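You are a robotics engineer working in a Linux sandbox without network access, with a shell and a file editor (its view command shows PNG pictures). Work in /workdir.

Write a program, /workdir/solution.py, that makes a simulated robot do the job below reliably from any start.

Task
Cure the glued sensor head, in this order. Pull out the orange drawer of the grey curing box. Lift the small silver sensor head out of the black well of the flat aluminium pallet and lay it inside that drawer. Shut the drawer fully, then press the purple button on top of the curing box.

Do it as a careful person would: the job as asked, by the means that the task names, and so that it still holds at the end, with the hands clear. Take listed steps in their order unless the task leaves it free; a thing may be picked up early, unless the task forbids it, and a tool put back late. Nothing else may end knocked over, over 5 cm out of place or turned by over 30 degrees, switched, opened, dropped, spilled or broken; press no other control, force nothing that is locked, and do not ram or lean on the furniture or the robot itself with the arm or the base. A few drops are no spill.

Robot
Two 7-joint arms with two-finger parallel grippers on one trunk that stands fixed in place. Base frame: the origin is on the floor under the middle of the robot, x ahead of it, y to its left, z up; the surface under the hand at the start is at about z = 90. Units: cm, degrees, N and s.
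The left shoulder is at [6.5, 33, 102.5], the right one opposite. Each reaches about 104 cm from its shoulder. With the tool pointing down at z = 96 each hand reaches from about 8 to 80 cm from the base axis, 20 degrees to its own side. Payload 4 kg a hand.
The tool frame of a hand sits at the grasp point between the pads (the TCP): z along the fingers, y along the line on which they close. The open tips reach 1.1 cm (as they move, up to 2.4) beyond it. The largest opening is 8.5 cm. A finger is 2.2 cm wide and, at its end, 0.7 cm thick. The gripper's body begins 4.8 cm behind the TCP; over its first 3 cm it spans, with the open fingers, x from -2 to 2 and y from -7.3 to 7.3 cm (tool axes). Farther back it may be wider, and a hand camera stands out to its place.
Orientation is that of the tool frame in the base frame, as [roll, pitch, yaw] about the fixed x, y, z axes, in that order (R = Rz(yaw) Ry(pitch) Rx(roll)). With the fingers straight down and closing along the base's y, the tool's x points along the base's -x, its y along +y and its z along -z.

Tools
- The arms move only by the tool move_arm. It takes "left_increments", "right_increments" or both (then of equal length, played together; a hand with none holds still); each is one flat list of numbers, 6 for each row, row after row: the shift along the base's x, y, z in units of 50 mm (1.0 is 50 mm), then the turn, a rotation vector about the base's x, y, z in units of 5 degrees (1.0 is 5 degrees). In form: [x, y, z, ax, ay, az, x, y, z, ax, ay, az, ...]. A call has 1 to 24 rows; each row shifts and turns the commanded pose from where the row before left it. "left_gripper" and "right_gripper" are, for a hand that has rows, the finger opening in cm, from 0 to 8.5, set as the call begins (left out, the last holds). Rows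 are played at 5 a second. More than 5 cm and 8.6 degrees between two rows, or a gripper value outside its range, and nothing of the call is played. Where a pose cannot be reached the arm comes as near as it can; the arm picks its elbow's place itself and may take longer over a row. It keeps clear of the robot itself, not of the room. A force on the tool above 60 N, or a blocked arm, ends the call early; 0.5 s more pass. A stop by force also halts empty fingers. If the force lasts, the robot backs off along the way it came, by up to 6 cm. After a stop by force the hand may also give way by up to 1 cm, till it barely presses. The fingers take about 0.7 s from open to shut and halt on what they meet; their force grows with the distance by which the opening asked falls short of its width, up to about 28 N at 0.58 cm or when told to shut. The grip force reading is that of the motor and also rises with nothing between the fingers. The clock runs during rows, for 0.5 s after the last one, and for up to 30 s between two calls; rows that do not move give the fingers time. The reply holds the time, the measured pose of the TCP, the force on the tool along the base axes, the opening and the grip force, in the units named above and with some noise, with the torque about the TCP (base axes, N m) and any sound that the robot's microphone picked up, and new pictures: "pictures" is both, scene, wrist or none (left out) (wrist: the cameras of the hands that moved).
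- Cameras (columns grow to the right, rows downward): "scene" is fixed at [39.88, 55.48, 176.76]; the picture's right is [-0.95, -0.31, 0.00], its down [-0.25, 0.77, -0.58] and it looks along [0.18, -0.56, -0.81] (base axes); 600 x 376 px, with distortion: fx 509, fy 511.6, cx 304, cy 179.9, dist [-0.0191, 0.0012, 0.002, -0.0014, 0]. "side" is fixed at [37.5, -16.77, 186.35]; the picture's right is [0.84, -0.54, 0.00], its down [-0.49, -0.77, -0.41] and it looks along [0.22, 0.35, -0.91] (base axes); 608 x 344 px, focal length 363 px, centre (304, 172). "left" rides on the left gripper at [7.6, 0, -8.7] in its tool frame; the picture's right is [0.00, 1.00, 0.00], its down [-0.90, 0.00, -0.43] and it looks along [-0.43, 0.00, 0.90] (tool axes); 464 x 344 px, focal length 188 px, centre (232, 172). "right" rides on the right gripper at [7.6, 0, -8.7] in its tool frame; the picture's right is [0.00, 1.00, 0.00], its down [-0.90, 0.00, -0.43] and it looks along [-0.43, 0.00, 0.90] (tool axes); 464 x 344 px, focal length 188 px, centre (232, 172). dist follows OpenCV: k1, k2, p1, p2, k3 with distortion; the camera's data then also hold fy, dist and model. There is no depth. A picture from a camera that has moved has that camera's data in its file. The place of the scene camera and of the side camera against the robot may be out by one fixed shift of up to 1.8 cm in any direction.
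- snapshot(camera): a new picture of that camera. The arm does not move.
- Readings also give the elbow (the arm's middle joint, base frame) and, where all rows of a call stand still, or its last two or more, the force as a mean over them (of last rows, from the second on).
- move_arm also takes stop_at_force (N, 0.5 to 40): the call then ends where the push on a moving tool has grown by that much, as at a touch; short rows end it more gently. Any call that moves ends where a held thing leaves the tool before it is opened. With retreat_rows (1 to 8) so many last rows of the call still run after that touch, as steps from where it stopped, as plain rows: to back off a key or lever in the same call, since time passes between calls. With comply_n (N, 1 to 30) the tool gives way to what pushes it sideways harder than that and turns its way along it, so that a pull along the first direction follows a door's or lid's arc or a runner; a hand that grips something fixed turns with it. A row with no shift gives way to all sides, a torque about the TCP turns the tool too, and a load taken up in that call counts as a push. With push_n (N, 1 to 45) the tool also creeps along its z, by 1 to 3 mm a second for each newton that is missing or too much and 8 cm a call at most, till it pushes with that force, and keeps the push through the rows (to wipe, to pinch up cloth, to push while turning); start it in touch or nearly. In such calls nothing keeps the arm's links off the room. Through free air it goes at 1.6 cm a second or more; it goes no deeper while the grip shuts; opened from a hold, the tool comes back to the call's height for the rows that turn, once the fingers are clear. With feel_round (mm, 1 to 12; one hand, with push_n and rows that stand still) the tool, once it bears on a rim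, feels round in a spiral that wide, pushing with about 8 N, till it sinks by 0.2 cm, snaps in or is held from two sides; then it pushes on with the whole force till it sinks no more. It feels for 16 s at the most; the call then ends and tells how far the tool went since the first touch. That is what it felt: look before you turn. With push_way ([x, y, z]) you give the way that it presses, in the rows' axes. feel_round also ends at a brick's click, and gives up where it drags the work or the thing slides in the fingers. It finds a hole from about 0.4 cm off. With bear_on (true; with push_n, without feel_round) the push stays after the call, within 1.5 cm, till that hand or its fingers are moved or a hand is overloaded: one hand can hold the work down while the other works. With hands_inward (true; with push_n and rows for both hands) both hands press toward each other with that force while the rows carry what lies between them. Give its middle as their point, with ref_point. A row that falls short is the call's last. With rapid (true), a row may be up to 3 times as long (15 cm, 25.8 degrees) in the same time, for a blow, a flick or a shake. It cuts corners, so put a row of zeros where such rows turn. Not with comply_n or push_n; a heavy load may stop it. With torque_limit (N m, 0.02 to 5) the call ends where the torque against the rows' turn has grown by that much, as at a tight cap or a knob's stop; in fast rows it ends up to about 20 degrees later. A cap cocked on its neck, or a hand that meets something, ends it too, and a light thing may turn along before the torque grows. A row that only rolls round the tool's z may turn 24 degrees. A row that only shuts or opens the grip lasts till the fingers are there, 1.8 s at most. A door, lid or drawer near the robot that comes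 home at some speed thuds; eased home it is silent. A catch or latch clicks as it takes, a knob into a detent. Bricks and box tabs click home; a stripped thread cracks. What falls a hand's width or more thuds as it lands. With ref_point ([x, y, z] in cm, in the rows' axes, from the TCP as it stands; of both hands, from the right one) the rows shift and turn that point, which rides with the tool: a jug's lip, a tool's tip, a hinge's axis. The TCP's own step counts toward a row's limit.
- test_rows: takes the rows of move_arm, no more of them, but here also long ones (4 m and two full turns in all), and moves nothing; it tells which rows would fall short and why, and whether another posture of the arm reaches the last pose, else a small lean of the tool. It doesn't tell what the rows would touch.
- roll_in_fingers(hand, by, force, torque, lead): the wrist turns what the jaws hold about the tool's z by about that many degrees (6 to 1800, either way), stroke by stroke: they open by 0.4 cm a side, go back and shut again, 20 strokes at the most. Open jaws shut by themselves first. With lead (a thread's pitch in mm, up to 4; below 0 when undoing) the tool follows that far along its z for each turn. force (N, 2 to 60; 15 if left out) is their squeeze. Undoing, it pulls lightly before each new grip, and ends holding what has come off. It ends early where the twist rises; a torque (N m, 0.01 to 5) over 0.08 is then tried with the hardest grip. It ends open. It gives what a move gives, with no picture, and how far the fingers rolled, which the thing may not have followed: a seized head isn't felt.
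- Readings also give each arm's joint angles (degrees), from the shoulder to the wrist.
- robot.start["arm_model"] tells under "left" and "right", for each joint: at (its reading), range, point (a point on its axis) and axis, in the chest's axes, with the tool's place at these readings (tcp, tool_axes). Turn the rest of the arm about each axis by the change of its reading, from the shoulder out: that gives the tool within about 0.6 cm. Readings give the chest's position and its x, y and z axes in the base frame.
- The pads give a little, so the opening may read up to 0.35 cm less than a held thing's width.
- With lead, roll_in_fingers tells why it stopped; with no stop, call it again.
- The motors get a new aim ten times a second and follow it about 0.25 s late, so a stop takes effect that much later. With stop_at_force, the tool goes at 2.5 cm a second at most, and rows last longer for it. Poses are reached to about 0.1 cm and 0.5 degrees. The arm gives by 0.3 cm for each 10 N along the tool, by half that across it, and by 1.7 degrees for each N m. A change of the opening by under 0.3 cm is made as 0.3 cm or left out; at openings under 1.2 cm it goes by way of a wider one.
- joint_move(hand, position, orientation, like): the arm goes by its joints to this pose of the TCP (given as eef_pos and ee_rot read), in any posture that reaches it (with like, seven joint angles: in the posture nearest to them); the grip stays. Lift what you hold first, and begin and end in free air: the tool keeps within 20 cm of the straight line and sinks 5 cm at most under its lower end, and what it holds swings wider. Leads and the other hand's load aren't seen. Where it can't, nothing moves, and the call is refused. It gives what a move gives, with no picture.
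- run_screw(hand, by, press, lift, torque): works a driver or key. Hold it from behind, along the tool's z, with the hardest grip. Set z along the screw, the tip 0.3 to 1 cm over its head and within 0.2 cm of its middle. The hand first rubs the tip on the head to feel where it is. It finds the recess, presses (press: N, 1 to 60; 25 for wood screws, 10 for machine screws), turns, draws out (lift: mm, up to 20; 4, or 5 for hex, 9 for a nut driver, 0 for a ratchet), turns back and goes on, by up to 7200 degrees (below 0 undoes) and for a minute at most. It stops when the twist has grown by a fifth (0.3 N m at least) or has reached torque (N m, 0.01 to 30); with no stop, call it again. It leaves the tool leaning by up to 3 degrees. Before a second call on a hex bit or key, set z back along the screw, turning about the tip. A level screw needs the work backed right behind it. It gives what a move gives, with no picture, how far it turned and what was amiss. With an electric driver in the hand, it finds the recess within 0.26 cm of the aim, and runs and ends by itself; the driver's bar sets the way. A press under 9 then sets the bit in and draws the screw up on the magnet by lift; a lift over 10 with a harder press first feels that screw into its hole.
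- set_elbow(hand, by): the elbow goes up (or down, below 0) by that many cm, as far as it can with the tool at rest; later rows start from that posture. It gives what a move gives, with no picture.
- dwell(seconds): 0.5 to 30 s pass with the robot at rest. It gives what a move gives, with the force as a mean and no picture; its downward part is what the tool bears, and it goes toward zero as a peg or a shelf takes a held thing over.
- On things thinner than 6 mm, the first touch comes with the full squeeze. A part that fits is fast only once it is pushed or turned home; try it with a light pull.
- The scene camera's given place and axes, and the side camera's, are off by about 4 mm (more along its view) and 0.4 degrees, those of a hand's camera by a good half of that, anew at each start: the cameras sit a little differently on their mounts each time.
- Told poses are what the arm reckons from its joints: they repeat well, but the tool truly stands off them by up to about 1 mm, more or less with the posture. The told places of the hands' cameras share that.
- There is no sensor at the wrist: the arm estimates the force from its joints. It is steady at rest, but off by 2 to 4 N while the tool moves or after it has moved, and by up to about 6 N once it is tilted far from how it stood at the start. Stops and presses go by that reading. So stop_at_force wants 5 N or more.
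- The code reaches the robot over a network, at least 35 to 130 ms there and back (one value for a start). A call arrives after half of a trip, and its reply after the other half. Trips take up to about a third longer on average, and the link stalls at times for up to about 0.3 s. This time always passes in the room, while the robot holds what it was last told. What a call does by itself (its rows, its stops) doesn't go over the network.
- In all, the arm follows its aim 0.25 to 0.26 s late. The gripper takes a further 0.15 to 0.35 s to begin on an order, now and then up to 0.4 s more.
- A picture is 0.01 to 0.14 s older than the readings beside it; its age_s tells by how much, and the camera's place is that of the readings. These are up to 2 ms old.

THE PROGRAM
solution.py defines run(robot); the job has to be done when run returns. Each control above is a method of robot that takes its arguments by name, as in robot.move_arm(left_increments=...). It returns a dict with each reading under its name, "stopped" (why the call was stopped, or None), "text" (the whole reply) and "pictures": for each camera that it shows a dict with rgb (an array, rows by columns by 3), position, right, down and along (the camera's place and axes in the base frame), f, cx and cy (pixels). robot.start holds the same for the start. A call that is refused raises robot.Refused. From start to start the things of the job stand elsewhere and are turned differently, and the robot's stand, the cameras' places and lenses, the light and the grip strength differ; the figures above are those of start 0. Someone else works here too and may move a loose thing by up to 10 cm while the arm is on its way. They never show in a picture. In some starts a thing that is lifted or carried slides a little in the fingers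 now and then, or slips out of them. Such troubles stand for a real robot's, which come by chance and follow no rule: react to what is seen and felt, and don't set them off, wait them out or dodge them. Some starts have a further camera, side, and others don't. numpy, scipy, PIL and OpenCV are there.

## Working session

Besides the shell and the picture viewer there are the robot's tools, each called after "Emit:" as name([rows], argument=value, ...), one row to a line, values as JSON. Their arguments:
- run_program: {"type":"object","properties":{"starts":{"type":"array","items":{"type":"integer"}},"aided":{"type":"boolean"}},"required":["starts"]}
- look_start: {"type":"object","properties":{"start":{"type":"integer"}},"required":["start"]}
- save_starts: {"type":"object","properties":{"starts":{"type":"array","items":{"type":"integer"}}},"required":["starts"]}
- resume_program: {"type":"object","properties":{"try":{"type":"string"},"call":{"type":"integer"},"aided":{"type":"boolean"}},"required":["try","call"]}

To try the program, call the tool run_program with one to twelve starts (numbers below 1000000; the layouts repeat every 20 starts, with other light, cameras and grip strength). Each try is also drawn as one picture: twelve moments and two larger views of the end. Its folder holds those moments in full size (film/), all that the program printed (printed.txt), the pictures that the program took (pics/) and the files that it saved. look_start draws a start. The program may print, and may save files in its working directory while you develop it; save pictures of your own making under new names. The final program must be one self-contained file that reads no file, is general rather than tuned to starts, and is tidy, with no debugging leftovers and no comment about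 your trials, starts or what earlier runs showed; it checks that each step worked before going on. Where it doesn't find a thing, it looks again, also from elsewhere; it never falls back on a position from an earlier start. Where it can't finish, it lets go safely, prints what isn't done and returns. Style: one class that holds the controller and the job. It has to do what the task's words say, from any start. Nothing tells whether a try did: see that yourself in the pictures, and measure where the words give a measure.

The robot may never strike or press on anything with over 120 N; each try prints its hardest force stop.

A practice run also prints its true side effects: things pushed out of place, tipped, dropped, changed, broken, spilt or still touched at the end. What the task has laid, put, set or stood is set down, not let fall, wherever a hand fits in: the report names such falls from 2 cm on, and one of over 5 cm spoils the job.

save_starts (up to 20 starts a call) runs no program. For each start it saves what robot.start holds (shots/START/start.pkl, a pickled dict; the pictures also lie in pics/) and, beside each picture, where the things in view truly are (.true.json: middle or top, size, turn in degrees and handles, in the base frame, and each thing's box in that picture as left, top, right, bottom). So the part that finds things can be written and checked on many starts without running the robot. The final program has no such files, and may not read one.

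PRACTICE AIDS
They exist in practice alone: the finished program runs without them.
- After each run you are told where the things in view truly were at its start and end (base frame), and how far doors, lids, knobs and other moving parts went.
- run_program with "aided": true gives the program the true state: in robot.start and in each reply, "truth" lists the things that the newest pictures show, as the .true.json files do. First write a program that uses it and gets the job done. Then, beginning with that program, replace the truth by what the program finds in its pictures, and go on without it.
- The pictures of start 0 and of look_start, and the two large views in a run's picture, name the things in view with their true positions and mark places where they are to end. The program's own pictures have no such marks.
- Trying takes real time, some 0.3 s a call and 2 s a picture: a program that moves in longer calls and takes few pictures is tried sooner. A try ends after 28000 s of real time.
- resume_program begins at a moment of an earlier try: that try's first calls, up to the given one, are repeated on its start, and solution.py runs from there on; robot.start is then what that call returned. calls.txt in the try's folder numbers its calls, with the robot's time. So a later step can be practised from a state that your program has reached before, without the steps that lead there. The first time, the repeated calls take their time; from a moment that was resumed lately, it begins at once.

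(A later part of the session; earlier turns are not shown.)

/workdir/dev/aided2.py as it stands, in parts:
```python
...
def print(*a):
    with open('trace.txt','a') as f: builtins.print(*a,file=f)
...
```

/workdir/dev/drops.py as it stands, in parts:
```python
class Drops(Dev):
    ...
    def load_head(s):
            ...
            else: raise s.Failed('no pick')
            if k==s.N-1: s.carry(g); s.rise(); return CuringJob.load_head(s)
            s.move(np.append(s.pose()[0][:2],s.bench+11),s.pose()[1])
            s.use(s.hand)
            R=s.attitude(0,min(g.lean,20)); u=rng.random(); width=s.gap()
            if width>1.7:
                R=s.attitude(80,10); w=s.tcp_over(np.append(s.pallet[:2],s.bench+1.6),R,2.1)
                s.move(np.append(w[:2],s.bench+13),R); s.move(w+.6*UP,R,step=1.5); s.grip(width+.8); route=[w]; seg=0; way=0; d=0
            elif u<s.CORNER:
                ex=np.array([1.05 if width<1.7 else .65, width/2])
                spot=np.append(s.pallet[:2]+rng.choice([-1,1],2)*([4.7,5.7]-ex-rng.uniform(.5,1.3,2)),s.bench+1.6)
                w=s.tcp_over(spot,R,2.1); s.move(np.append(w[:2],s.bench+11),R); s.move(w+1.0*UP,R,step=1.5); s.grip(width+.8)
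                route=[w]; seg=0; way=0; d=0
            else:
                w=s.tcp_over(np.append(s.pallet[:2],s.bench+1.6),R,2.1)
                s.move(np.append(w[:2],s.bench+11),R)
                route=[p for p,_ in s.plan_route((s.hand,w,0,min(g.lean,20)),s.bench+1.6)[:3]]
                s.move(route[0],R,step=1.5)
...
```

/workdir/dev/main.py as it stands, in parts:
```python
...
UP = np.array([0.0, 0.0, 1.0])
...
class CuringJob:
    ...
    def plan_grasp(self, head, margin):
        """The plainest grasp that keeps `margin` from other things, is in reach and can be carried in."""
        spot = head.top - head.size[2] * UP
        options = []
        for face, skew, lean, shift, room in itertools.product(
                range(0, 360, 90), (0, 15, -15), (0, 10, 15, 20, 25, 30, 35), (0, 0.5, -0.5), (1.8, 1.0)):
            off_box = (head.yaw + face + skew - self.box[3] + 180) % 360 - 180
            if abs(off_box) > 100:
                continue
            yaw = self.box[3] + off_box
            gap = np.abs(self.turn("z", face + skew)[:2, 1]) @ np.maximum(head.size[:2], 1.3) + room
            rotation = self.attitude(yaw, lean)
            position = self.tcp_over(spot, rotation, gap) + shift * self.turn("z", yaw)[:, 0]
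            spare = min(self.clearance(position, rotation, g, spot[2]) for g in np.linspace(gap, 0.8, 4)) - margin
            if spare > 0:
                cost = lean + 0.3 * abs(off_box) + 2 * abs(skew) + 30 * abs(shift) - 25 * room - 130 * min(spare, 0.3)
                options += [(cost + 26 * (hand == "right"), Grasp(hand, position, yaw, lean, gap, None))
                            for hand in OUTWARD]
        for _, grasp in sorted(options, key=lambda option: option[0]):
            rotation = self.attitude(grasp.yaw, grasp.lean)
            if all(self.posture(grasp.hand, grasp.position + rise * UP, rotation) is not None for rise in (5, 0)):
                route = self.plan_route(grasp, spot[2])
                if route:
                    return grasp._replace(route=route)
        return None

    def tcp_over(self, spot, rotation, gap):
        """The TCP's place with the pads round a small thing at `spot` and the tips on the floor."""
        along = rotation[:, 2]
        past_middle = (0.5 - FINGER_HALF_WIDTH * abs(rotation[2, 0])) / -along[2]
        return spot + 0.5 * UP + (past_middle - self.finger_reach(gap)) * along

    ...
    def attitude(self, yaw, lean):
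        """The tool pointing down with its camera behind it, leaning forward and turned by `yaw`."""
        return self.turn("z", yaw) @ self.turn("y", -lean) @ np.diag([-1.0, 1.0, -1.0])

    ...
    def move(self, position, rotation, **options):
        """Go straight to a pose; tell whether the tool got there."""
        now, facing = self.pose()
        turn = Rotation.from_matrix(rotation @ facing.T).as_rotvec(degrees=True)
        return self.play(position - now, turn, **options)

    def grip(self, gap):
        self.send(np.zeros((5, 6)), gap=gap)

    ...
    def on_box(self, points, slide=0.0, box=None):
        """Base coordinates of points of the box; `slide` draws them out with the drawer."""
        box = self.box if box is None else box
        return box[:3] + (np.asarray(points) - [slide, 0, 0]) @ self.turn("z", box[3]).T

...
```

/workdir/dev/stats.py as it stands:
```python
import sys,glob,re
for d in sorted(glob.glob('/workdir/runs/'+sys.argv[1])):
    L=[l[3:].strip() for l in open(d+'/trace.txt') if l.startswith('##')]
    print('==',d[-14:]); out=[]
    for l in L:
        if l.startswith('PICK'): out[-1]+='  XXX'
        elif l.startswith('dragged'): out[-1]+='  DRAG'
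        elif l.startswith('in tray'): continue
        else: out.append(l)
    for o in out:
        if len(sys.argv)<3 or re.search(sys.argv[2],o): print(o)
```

Emit:
run_program(starts=[89,91,98], aided=true)

```text
start 89: the program ran to its end; ended at 450 s after 311 calls; force stops 0; side effects: none; picture: runs/014_start89/film.png
truly, at the start (base frame, cm): curing drawer middle [66.0, 13.5, 92.7], slid to 0.0 (shut 0.0, open 11.5); sensor head middle [51.1, -12.0, 92.1], turned -90.0 degrees; purple start button middle [67.0, 9.0, 101.5], slid to -0.0 (shut 0.0, open 0.3); red emergency stop button middle [49.8, 34.5, 96.5], slid to 0.0 (shut 0.0, open 0.6); conveyor pallet middle [51.1, -12.0, 91.2], turned -90.0 degrees; main switch middle [55.7, 33.5, 95.4], turned to 90.0 degrees (shut 0.0, open 90.0); blue reset button middle [50.3, 42.5, 95.0], slid to -0.0 (shut 0.0, open 0.3); conveyor switch middle [55.7, 39.5, 95.4], turned to 0.0 degrees (shut 0.0, open 70.0); cure time dial middle [67.0, 18.0, 101.9], turned to 0.0 degrees (shut 0.0, open 110.0); black camera button middle [50.3, 47.5, 95.0], slid to -0.0 (shut 0.0, open 0.3)
truly, at the end (base frame, cm): curing drawer middle [66.0, 13.5, 92.7], slid to 0.0 (shut 0.0, open 11.5); purple start button middle [67.0, 9.0, 101.5], slid to -0.0 (shut 0.0, open 0.3); cure time dial middle [67.0, 18.0, 101.9], turned to 0.0 degrees (shut 0.0, open 110.0); red emergency stop button middle [49.8, 34.5, 96.5], slid to 0.0 (shut 0.0, open 0.6); main switch middle [55.7, 33.5, 95.4], turned to 90.0 degrees (shut 0.0, open 90.0); conveyor switch middle [55.7, 39.5, 95.4], turned to 0.0 degrees (shut 0.0, open 70.0); conveyor pallet middle [51.1, -12.0, 91.2], turned -90.0 degrees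; blue reset button middle [50.3, 42.5, 95.0], slid to -0.0 (shut 0.0, open 0.3); transfer switch middle [55.7, 45.5, 95.4], turned to 0.0 degrees (shut 0.0, open 70.0); lid middle [79.1, 29.0, 94.5], turned -91.0 degrees; top right drawer middle [37.7, 3.2, 74.8], slid to 0.0 (shut 0.0, open 36.0); sample jar middle [79.1, 29.0, 92.4], turned -91.0 degrees; bench scale tare button middle [66.4, -18.5, 91.9], slid to -0.0 (shut 0.0, open 0.2); bench scale middle [75.0, -13.0, 90.9], turned -90.0 degrees; curing box cord middle [87.4, 6.4, 90.9]
truly, parts that move: curing drawer slides from 0 (shut) to 115 (open) mm: 0 at the start, 0 to 115 on the way, 0 at the end; purple start button slides from 0 (shut) to 3 (open) mm: -0 at the start, -0 to 3 on the way, -0 at the end; red emergency stop button slides from 0 (shut) to 6 (open) mm: 0 at the start, 0 to 0 on the way, 0 at the end; main switch turns from 0 (shut) to 90 (open) degrees: 90 at the start, 90 to 90 on the way, 90 at the end; blue reset button slides from 0 (shut) to 3 (open) mm: -0 at the start, -0 to -0 on the way, -0 at the end; conveyor switch turns from 0 (shut) to 70 (open) degrees: 0 at the start, 0 to 0 on the way, 0 at the end; cure time dial turns from 0 (shut) to 110 (open) degrees: 0 at the start, 0 to 0 on the way, 0 at the end; black camera button slides from 0 (shut) to 3 (open) mm: -0 at the start, -0 to -0 on the way, -0 at the end
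Done: the sensor head is in the shut drawer and the cure was started.

start 91: the program ran to its end; ended at 557 s after 394 calls; force stops 0; side effects: none; picture: runs/014_start91/film.png
truly, at the start (base frame, cm): curing drawer middle [66.0, 23.5, 92.7], slid to 0.0 (shut 0.0, open 11.5); sensor head middle [48.4, -2.0, 92.1], turned -90.0 degrees; purple start button middle [67.0, 19.0, 101.5], slid to -0.0 (shut 0.0, open 0.3); conveyor pallet middle [48.4, -2.0, 91.2], turned -90.0 degrees; red emergency stop button middle [49.8, 44.5, 96.5], slid to 0.0 (shut 0.0, open 0.6); cure time dial middle [67.0, 28.0, 101.9], turned to 0.0 degrees (shut 0.0, open 110.0); bench scale tare button middle [66.4, -8.5, 91.9], slid to -0.0 (shut 0.0, open 0.2); main switch middle [55.7, 43.5, 95.4], turned to 90.0 degrees (shut 0.0, open 90.0)
truly, at the end (base frame, cm): curing drawer middle [66.0, 23.5, 92.7], slid to 0.0 (shut 0.0, open 11.5); purple start button middle [67.0, 19.0, 101.5], slid to -0.0 (shut 0.0, open 0.3); cure time dial middle [67.0, 28.0, 101.9], turned to 0.0 degrees (shut 0.0, open 110.0); red emergency stop button middle [49.8, 44.5, 96.5], slid to 0.0 (shut 0.0, open 0.6); main switch middle [55.7, 43.5, 95.4], turned to 90.0 degrees (shut 0.0, open 90.0); conveyor switch middle [55.7, 49.5, 95.4], turned to 0.0 degrees (shut 0.0, open 70.0); conveyor pallet middle [48.4, -2.0, 91.2], turned -90.0 degrees; blue reset button middle [50.3, 52.5, 95.0], slid to -0.0 (shut 0.0, open 0.3); lid middle [76.4, 39.0, 94.5], turned -91.0 degrees; transfer switch middle [55.7, 55.5, 95.4], turned to 0.0 degrees (shut 0.0, open 70.0); sample jar middle [76.4, 39.0, 92.4], turned -91.0 degrees; black camera button middle [50.3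, 57.5, 95.0], slid to -0.0 (shut 0.0, open 0.3); top right drawer middle [37.8, 13.2, 74.8], slid to 0.0 (shut 0.0, open 36.0); bench scale tare button middle [66.4, -8.5, 91.9], slid to -0.0 (shut 0.0, open 0.2); glue dose dial middle [55.7, 61.5, 95.4], turned to 55.0 degrees (shut 0.0, open 110.0); white gauge button middle [50.3, 62.5, 95.0], slid to -0.0 (shut 0.0, open 0.3)
truly, parts that move: curing drawer slides from 0 (shut) to 115 (open) mm: 0 at the start, 0 to 115 on the way, 0 at the end; purple start button slides from 0 (shut) to 3 (open) mm: -0 at the start, -0 to 3 on the way, -0 at the end; red emergency stop button slides from 0 (shut) to 6 (open) mm: 0 at the start, 0 to 0 on the way, 0 at the end; cure time dial turns from 0 (shut) to 110 (open) degrees: 0 at the start, 0 to 0 on the way, 0 at the end; bench scale tare button slides from 0 (shut) to 2 (open) mm: -0 at the start, -0 to -0 on the way, -0 at the end; main switch turns from 0 (shut) to 90 (open) degrees: 90 at the start, 90 to 90 on the way, 90 at the end; conveyor switch turns from 0 (shut) to 70 (open) degrees: 0 at the start, 0 to 0 on the way, 0 at the end; blue reset button slides from 0 (shut) to 3 (open) mm: -0 at the start, -0 to -0 on the way, -0 at the end
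Done: the sensor head is in the shut drawer and the cure was started.

start 98: the program ran to its end; ended at 471 s after 345 calls; force stops 0; side effects: none; picture: runs/014_start98/film.png
truly, at the start (base frame, cm): curing drawer middle [66.0, 23.5, 92.7], slid to 0.0 (shut 0.0, open 11.5); sensor head middle [49.5, -2.0, 92.1], turned -90.0 degrees; purple start button middle [67.0, 19.0, 101.5], slid to -0.0 (shut 0.0, open 0.3); conveyor pallet middle [49.5, -2.0, 91.2], turned -90.0 degrees; red emergency stop button middle [49.8, 44.5, 96.5], slid to 0.0 (shut 0.0, open 0.6); cure time dial middle [67.0, 28.0, 101.9], turned to 0.0 degrees (shut 0.0, open 110.0); bench scale tare button middle [66.4, -8.5, 91.9], slid to -0.0 (shut 0.0, open 0.2); main switch middle [55.7, 43.5, 95.4], turned to 90.0 degrees (shut 0.0, open 90.0)
truly, at the end (base frame, cm): curing drawer middle [66.0, 23.5, 92.7], slid to 0.0 (shut 0.0, open 11.5); sensor head middle [67.7, 23.4, 92.6], turned -3.0 degrees; purple start button middle [67.0, 19.0, 101.5], slid to -0.0 (shut 0.0, open 0.3); cure time dial middle [67.0, 28.0, 101.9], turned to 0.0 degrees (shut 0.0, open 110.0); red emergency stop button middle [49.8, 44.5, 96.5], slid to 0.0 (shut 0.0, open 0.6); main switch middle [55.7, 43.5, 95.4], turned to 90.0 degrees (shut 0.0, open 90.0); conveyor switch middle [55.7, 49.5, 95.4], turned to 0.0 degrees (shut 0.0, open 70.0); conveyor pallet middle [49.5, -2.0, 91.2], turned -90.0 degrees; blue reset button middle [50.3, 52.5, 95.0], slid to -0.0 (shut 0.0, open 0.3); transfer switch middle [55.7, 55.5, 95.4], turned to 0.0 degrees (shut 0.0, open 70.0); lid middle [77.5, 39.0, 94.5], turned -91.0 degrees; sample jar middle [77.5, 39.0,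 92.4], turned -91.0 degrees; top right drawer middle [37.8, 13.2, 74.8], slid to 0.0 (shut 0.0, open 36.0); bench scale tare button middle [66.4, -8.5, 91.9], slid to -0.0 (shut 0.0, open 0.2); glue dose dial middle [55.7, 61.5, 95.4], turned to 55.0 degrees (shut 0.0, open 110.0); white gauge button middle [50.3, 62.5, 95.0], slid to -0.0 (shut 0.0, open 0.3)
truly, parts that move: curing drawer slides from 0 (shut) to 115 (open) mm: 0 at the start, 0 to 115 on the way, 0 at the end; purple start button slides from 0 (shut) to 3 (open) mm: -0 at the start, -0 to 3 on the way, -0 at the end; red emergency stop button slides from 0 (shut) to 6 (open) mm: 0 at the start, 0 to 0 on the way, 0 at the end; cure time dial turns from 0 (shut) to 110 (open) degrees: 0 at the start, 0 to 0 on the way, 0 at the end; bench scale tare button slides from 0 (shut) to 2 (open) mm: -0 at the start, -0 to -0 on the way, -0 at the end; main switch turns from 0 (shut) to 90 (open) degrees: 90 at the start, 90 to 90 on the way, 90 at the end; conveyor switch turns from 0 (shut) to 70 (open) degrees: 0 at the start, 0 to 0 on the way, 0 at the end; blue reset button slides from 0 (shut) to 3 (open) mm: -0 at the start, -0 to -0 on the way, -0 at the end
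Done: the sensor head is in the shut drawer and the cure was started.
```

```bash
cd /workdir; python3 dev/stats.py '014*' | cut -c1-100 | sed 's/err //; s/true //' | grep -A1 -E 'XXX|DRAG|BAD|==' | grep -v '^--'
```

```text
== ns/014_start89
ok 0.1 90 F 0.81 [-7.2, -25.5, 92.1] -90.0 0 ('l', 0, 0, 3.9)
== ns/014_start91
ok 0.2 90 F 0.80 [-9.9, -25.4, 92.1] -90.0 0 ('l', 0, 0, 3.9)
ok 0.1 6 F 0.60 [-1.9, -7.1, 90.5] 0.0 0 ('l', 81, 35, 4.2)  XXX
BAD 1.1 18 S 0.40 [-1.3, -6.4, 90.5] 18.0 0 None  DRAG
BAD 1.0 18 S 0.43 [-1.4, -6.5, 90.5] 18.0 0 None  DRAG
ok 0.1 18 S 0.48 [-1.6, -6.6, 90.5] 19.0 0 None  DRAG
ok 0.1 24 F 0.59 [-4.7, -8.1, 90.5] 19.0 0 ('l', 99, 15, 4.2)
== ns/014_start98
ok 0.2 90 F 0.82 [-8.9, -25.4, 92.1] -90.0 0 ('l', 0, 0, 3.9)
ok 0.0 174 F 0.75 [-8.7, -25.2, 92.1] -6.0 0 ('l', -6, 0, 3.1)  XXX
ok 0.2 -3 F 0.74 [-8.1, -30.5, 92.1] -10.0 0 None  DRAG
ok 0.1 162 F 0.75 [-8.1, -27.3, 92.1] -10.0 0 ('l', -18, 0, 3.1)
ok 0.2 0 F 0.82 [-6.1, -20.5, 92.1] 0.0 0 None  DRAG
ok 0.3 0 F 0.81 [-8.5, -22.9, 92.1] 0.0 0 ('l', 0, 0, 3.1)
```

```bash
cd /workdir; python3 - <<'E'
s=open('dev/main.py').read()
s=s.replace('''            if abs(off_box) > 100:
                continue
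''','''            if abs(off_box) > 100 or (shift < 0 and lean > 20):
                continue
''')
open('dev/main.py','w').write(s)
d=open('dev/drops.py').read()
d=d.replace("            elif u<s.CORNER:\n","""            elif s.ZONE==(6.7,7.5):
                R=s.attitude(0,min(g.lean,20)); w=s.tcp_over(s.on_box([rng.uniform(-4,-1.5),-rng.uniform(6.8,7.15),-1.1]),R,2.1)
                s.move(np.append(w[:2],s.bench+11),R); s.move(w+1.5*UP,R,step=1.5); s.move(w,R,stop_at_force=6); s.grip(width+.6); route=[w]; seg=0; way=0; d=0
            elif u<s.CORNER:
""")
open('dev/drops.py','w').write(d)
E
cat dev/main.py dev/hooks.py dev/drops.py > solution.py; python3 -c "import ast;ast.parse(open('solution.py').read())"
```

```text
(no output)
```

Emit:
run_program(starts=[87,93], aided=true)

```text
start 87: the program ran to its end; ended at 560 s after 407 calls; force stops 0; side effects: none; picture: runs/015_start87/film.png
truly, at the start (base frame, cm): curing drawer middle [66.0, 23.5, 92.7], slid to 0.0 (shut 0.0, open 11.5); sensor head middle [54.2, -2.0, 92.1], turned -90.0 degrees; purple start button middle [67.0, 19.0, 101.5], slid to -0.0 (shut 0.0, open 0.3); conveyor pallet middle [54.2, -2.0, 91.2], turned -90.0 degrees; red emergency stop button middle [49.8, 44.5, 96.5], slid to 0.0 (shut 0.0, open 0.6); bench scale tare button middle [66.4, -8.5, 91.9], slid to -0.0 (shut 0.0, open 0.2)
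truly, at the end (base frame, cm): curing drawer middle [66.0, 23.5, 92.7], slid to 0.0 (shut 0.0, open 11.5); purple start button middle [67.0, 19.0, 101.5], slid to -0.0 (shut 0.0, open 0.3); cure time dial middle [67.0, 28.0, 101.9], turned to 0.0 degrees (shut 0.0, open 110.0); red emergency stop button middle [49.8, 44.5, 96.5], slid to 0.0 (shut 0.0, open 0.6); main switch middle [55.7, 43.5, 95.4], turned to 90.0 degrees (shut 0.0, open 90.0); conveyor switch middle [55.7, 49.5, 95.4], turned to 0.0 degrees (shut 0.0, open 70.0); blue reset button middle [50.3, 52.5, 95.0], slid to -0.0 (shut 0.0, open 0.3); conveyor pallet middle [54.2, -2.0, 91.2], turned -90.0 degrees; transfer switch middle [55.7, 55.5, 95.4], turned to 0.0 degrees (shut 0.0, open 70.0); top right drawer middle [37.7, 13.2, 74.8], slid to 0.0 (shut 0.0, open 36.0); lid middle [82.2, 39.0, 94.5], turned -91.0 degrees; bench scale tare button middle [66.4, -8.5, 91.9], slid to -0.0 (shut 0.0, open 0.2); sample jar middle [82.2, 39.0, 92.4], turned -91.0 degrees; bench scale middle [75.0, -3.0, 90.9], turned -90.0 degrees; curing box cord middle [87.4, 16.5, 90.9]
truly, parts that move: curing drawer slides from 0 (shut) to 115 (open) mm: 0 at the start, 0 to 115 on the way, 0 at the end; purple start button slides from 0 (shut) to 3 (open) mm: -0 at the start, -0 to 3 on the way, -0 at the end; red emergency stop button slides from 0 (shut) to 6 (open) mm: 0 at the start, 0 to 0 on the way, 0 at the end; bench scale tare button slides from 0 (shut) to 2 (open) mm: -0 at the start, -0 to -0 on the way, -0 at the end; cure time dial turns from 0 (shut) to 110 (open) degrees: 0 at the start, 0 to 0 on the way, 0 at the end; main switch turns from 0 (shut) to 90 (open) degrees: 90 at the start, 90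 to 90 on the way, 90 at the end; conveyor switch turns from 0 (shut) to 70 (open) degrees: 0 at the start, 0 to 0 on the way, 0 at the end; blue reset button slides from 0 (shut) to 3 (open) mm: -0 at the start, -0 to -0 on the way, -0 at the end
Done: the sensor head is in the shut drawer and the cure was started.

start 93: the program ran to its end; ended at 581 s after 409 calls; force stops 0; side effects: none; picture: runs/015_start93/film.png
truly, at the start (base frame, cm): curing drawer middle [66.0, 13.5, 92.7], slid to 0.0 (shut 0.0, open 11.5); sensor head middle [52.6, -12.0, 92.1], turned -90.0 degrees; purple start button middle [67.0, 9.0, 101.5], slid to -0.0 (shut 0.0, open 0.3); red emergency stop button middle [49.8, 34.5, 96.5], slid to 0.0 (shut 0.0, open 0.6); conveyor pallet middle [52.6, -12.0, 91.2], turned -90.0 degrees; main switch middle [55.7, 33.5, 95.4], turned to 90.0 degrees (shut 0.0, open 90.0); blue reset button middle [50.3, 42.5, 95.0], slid to -0.0 (shut 0.0, open 0.3); cure time dial middle [67.0, 18.0, 101.9], turned to 0.0 degrees (shut 0.0, open 110.0); conveyor switch middle [55.7, 39.5, 95.4], turned to 0.0 degrees (shut 0.0, open 70.0); black camera button middle [50.3, 47.5, 95.0], slid to -0.0 (shut 0.0, open 0.3)
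truly, at the end (base frame, cm): curing drawer middle [66.0, 13.5, 92.7], slid to 0.0 (shut 0.0, open 11.5); purple start button middle [67.0, 9.0, 101.5], slid to -0.0 (shut 0.0, open 0.3); cure time dial middle [67.0, 18.0, 101.9], turned to 0.0 degrees (shut 0.0, open 110.0); red emergency stop button middle [49.8, 34.5, 96.5], slid to 0.0 (shut 0.0, open 0.6); main switch middle [55.7, 33.5, 95.4], turned to 90.0 degrees (shut 0.0, open 90.0); conveyor switch middle [55.7, 39.5, 95.4], turned to 0.0 degrees (shut 0.0, open 70.0); conveyor pallet middle [52.6, -12.0, 91.2], turned -90.0 degrees; blue reset button middle [50.3, 42.5, 95.0], slid to -0.0 (shut 0.0, open 0.3); transfer switch middle [55.7, 45.5, 95.4], turned to 0.0 degrees (shut 0.0, open 70.0); lid middle [80.6, 29.0, 94.5], turned -91.0 degrees; top right drawer middle [37.7, 3.2, 74.8], slid to 0.0 (shut 0.0, open 36.0); sample jar middle [80.6, 29.0, 92.4], turned -91.0 degrees; bench scale tare button middle [66.4, -18.5, 91.9], slid to -0.0 (shut 0.0, open 0.2); bench scale middle [75.0, -13.0, 90.9], turned -90.0 degrees; curing box cord middle [87.4, 6.5, 90.9]
truly, parts that move: curing drawer slides from 0 (shut) to 115 (open) mm: 0 at the start, 0 to 115 on the way, 0 at the end; purple start button slides from 0 (shut) to 3 (open) mm: -0 at the start, -0 to 3 on the way, -0 at the end; red emergency stop button slides from 0 (shut) to 6 (open) mm: 0 at the start, 0 to 0 on the way, 0 at the end; main switch turns from 0 (shut) to 90 (open) degrees: 90 at the start, 90 to 90 on the way, 90 at the end; blue reset button slides from 0 (shut) to 3 (open) mm: -0 at the start, -0 to -0 on the way, -0 at the end; cure time dial turns from 0 (shut) to 110 (open) degrees: 0 at the start, 0 to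 0 on the way, 0 at the end; conveyor switch turns from 0 (shut) to 70 (open) degrees: 0 at the start, 0 to 0 on the way, 0 at the end; black camera button slides from 0 (shut) to 3 (open) mm: -0 at the start, -0 to -0 on the way, -0 at the end
Done: the sensor head is in the shut drawer and the cure was started.
```

```bash
cd /workdir; python3 dev/stats.py '015*' | cut -c1-100 | sed 's/err //; s/true //' | grep -A1 -E 'XXX|DRAG|BAD|==' | grep -v '^--'
```

```text
== ns/015_start87
ok 0.1 90 F 0.81 [-4.2, -25.6, 92.1] -90.0 0 ('l', 0, 0, 3.9)
ok 0.1 150 F 0.54 [-3.8, -7.1, 90.5] -32.0 0 None  DRAG
ok 0.1 150 F 0.71 [-0.6, -8.6, 90.5] -32.0 0 ('l', 60, 20, 3.9)
ok 0.1 -6 S 0.47 [-2.2, -6.9, 90.5] -10.0 0 None  DRAG
ok 0.1 -6 F 0.67 [1.1, -8.5, 90.5] -10.0 0 None  DRAG
ok 0.2 171 S 0.56 [-1.0, -10.9, 90.5] -10.0 0 ('l', -9, 10, 3.1)
ok 0.1 -3 F 0.55 [-1.9, -7.0, 90.5] 0.0 0 None  DRAG
ok 0.3 0 F 0.60 [1.3, -8.6, 90.5] 0.0 0 None  DRAG
ok 0.0 -6 F 0.63 [-0.7, -10.8, 90.5] 0.0 0 ('l', -6, 10, 3.1)
== ns/015_start93
ok 0.1 90 F 0.77 [-5.7, -25.5, 92.1] -90.0 0 ('l', 0, 0, 3.9)
ok 0.1 -6 F 0.59 [-1.8, -7.1, 90.5] -1.0 0 None  DRAG
ok 0.2 0 F 0.67 [-4.5, -9.0, 90.5] -1.0 0 ('l', 0, 0, 2.3)
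ok 0.1 6 F 0.63 [-1.6, -6.9, 90.5] 8.0 0 None  DRAG
ok 0.1 9 F 0.67 [-4.7, -8.3, 90.5] 8.0 0 ('l', 99, 15, 3.9)
ok 0.2 171 S 0.40 [-3.7, -6.5, 90.6] 0.0 90 None  DRAG
BAD 3.1 -6 F 0.57 [-3.7, -6.5, 90.6] 0.0 90 None  DRAG
ok 0.1 174 F 0.68 [-3.8, -8.5, 90.5] -6.0 180 ('l', 84, 25, 3.9)
ok 0.1 3 F 0.58 [-3.7, -6.9, 90.5] 2.0 180 None  DRAG
ok 0.2 0 F 0.61 [-0.7, -8.4, 90.5] 2.0 180 ('l', 75, 30, 4.2)
```

```bash
cd /workdir; python3 - <<'E'
import ast,re
src=open('dev/main.py').read(); t=ast.parse(src)
names=[n.name for n in ast.walk(t) if isinstance(n,ast.FunctionDef)]+[x.id for n in t.body if isinstance(n,ast.Assign) for x in n.targets]
names+=[a.asname or a.name for n in t.body if isinstance(n,(ast.Import,ast.ImportFrom)) for a in n.names]
names+=[n.attr for n in ast.walk(t) if isinstance(n,ast.Attribute) and isinstance(n.ctx,ast.Store)]
print([n for n in set(names) if len(re.findall(r'\b'+n+r'\b',src))<2])
for f in ast.walk(t):
    if isinstance(f,ast.FunctionDef):
        st={n.id for n in ast.walk(f) if isinstance(n,ast.Name) and isinstance(n.ctx,ast.Store)}|{a.arg for a in f.args.args}
        ld={n.id for n in ast.walk(f) if isinstance(n,ast.Name) and isinstance(n.ctx,ast.Load)}
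        if st-ld-{'_'}: print(f.name,st-ld-{'_'})
E
grep -nE "open\(|truth|pickle|start [0-9]|trial|debug" dev/main.py; cp dev/main.py solution.py; cp dev/main.py dev/main_v2.py; md5sum solution.py
```

```text
['__init__']
efc6982c4455c1bef42ea3202fe7a18d  solution.py
```

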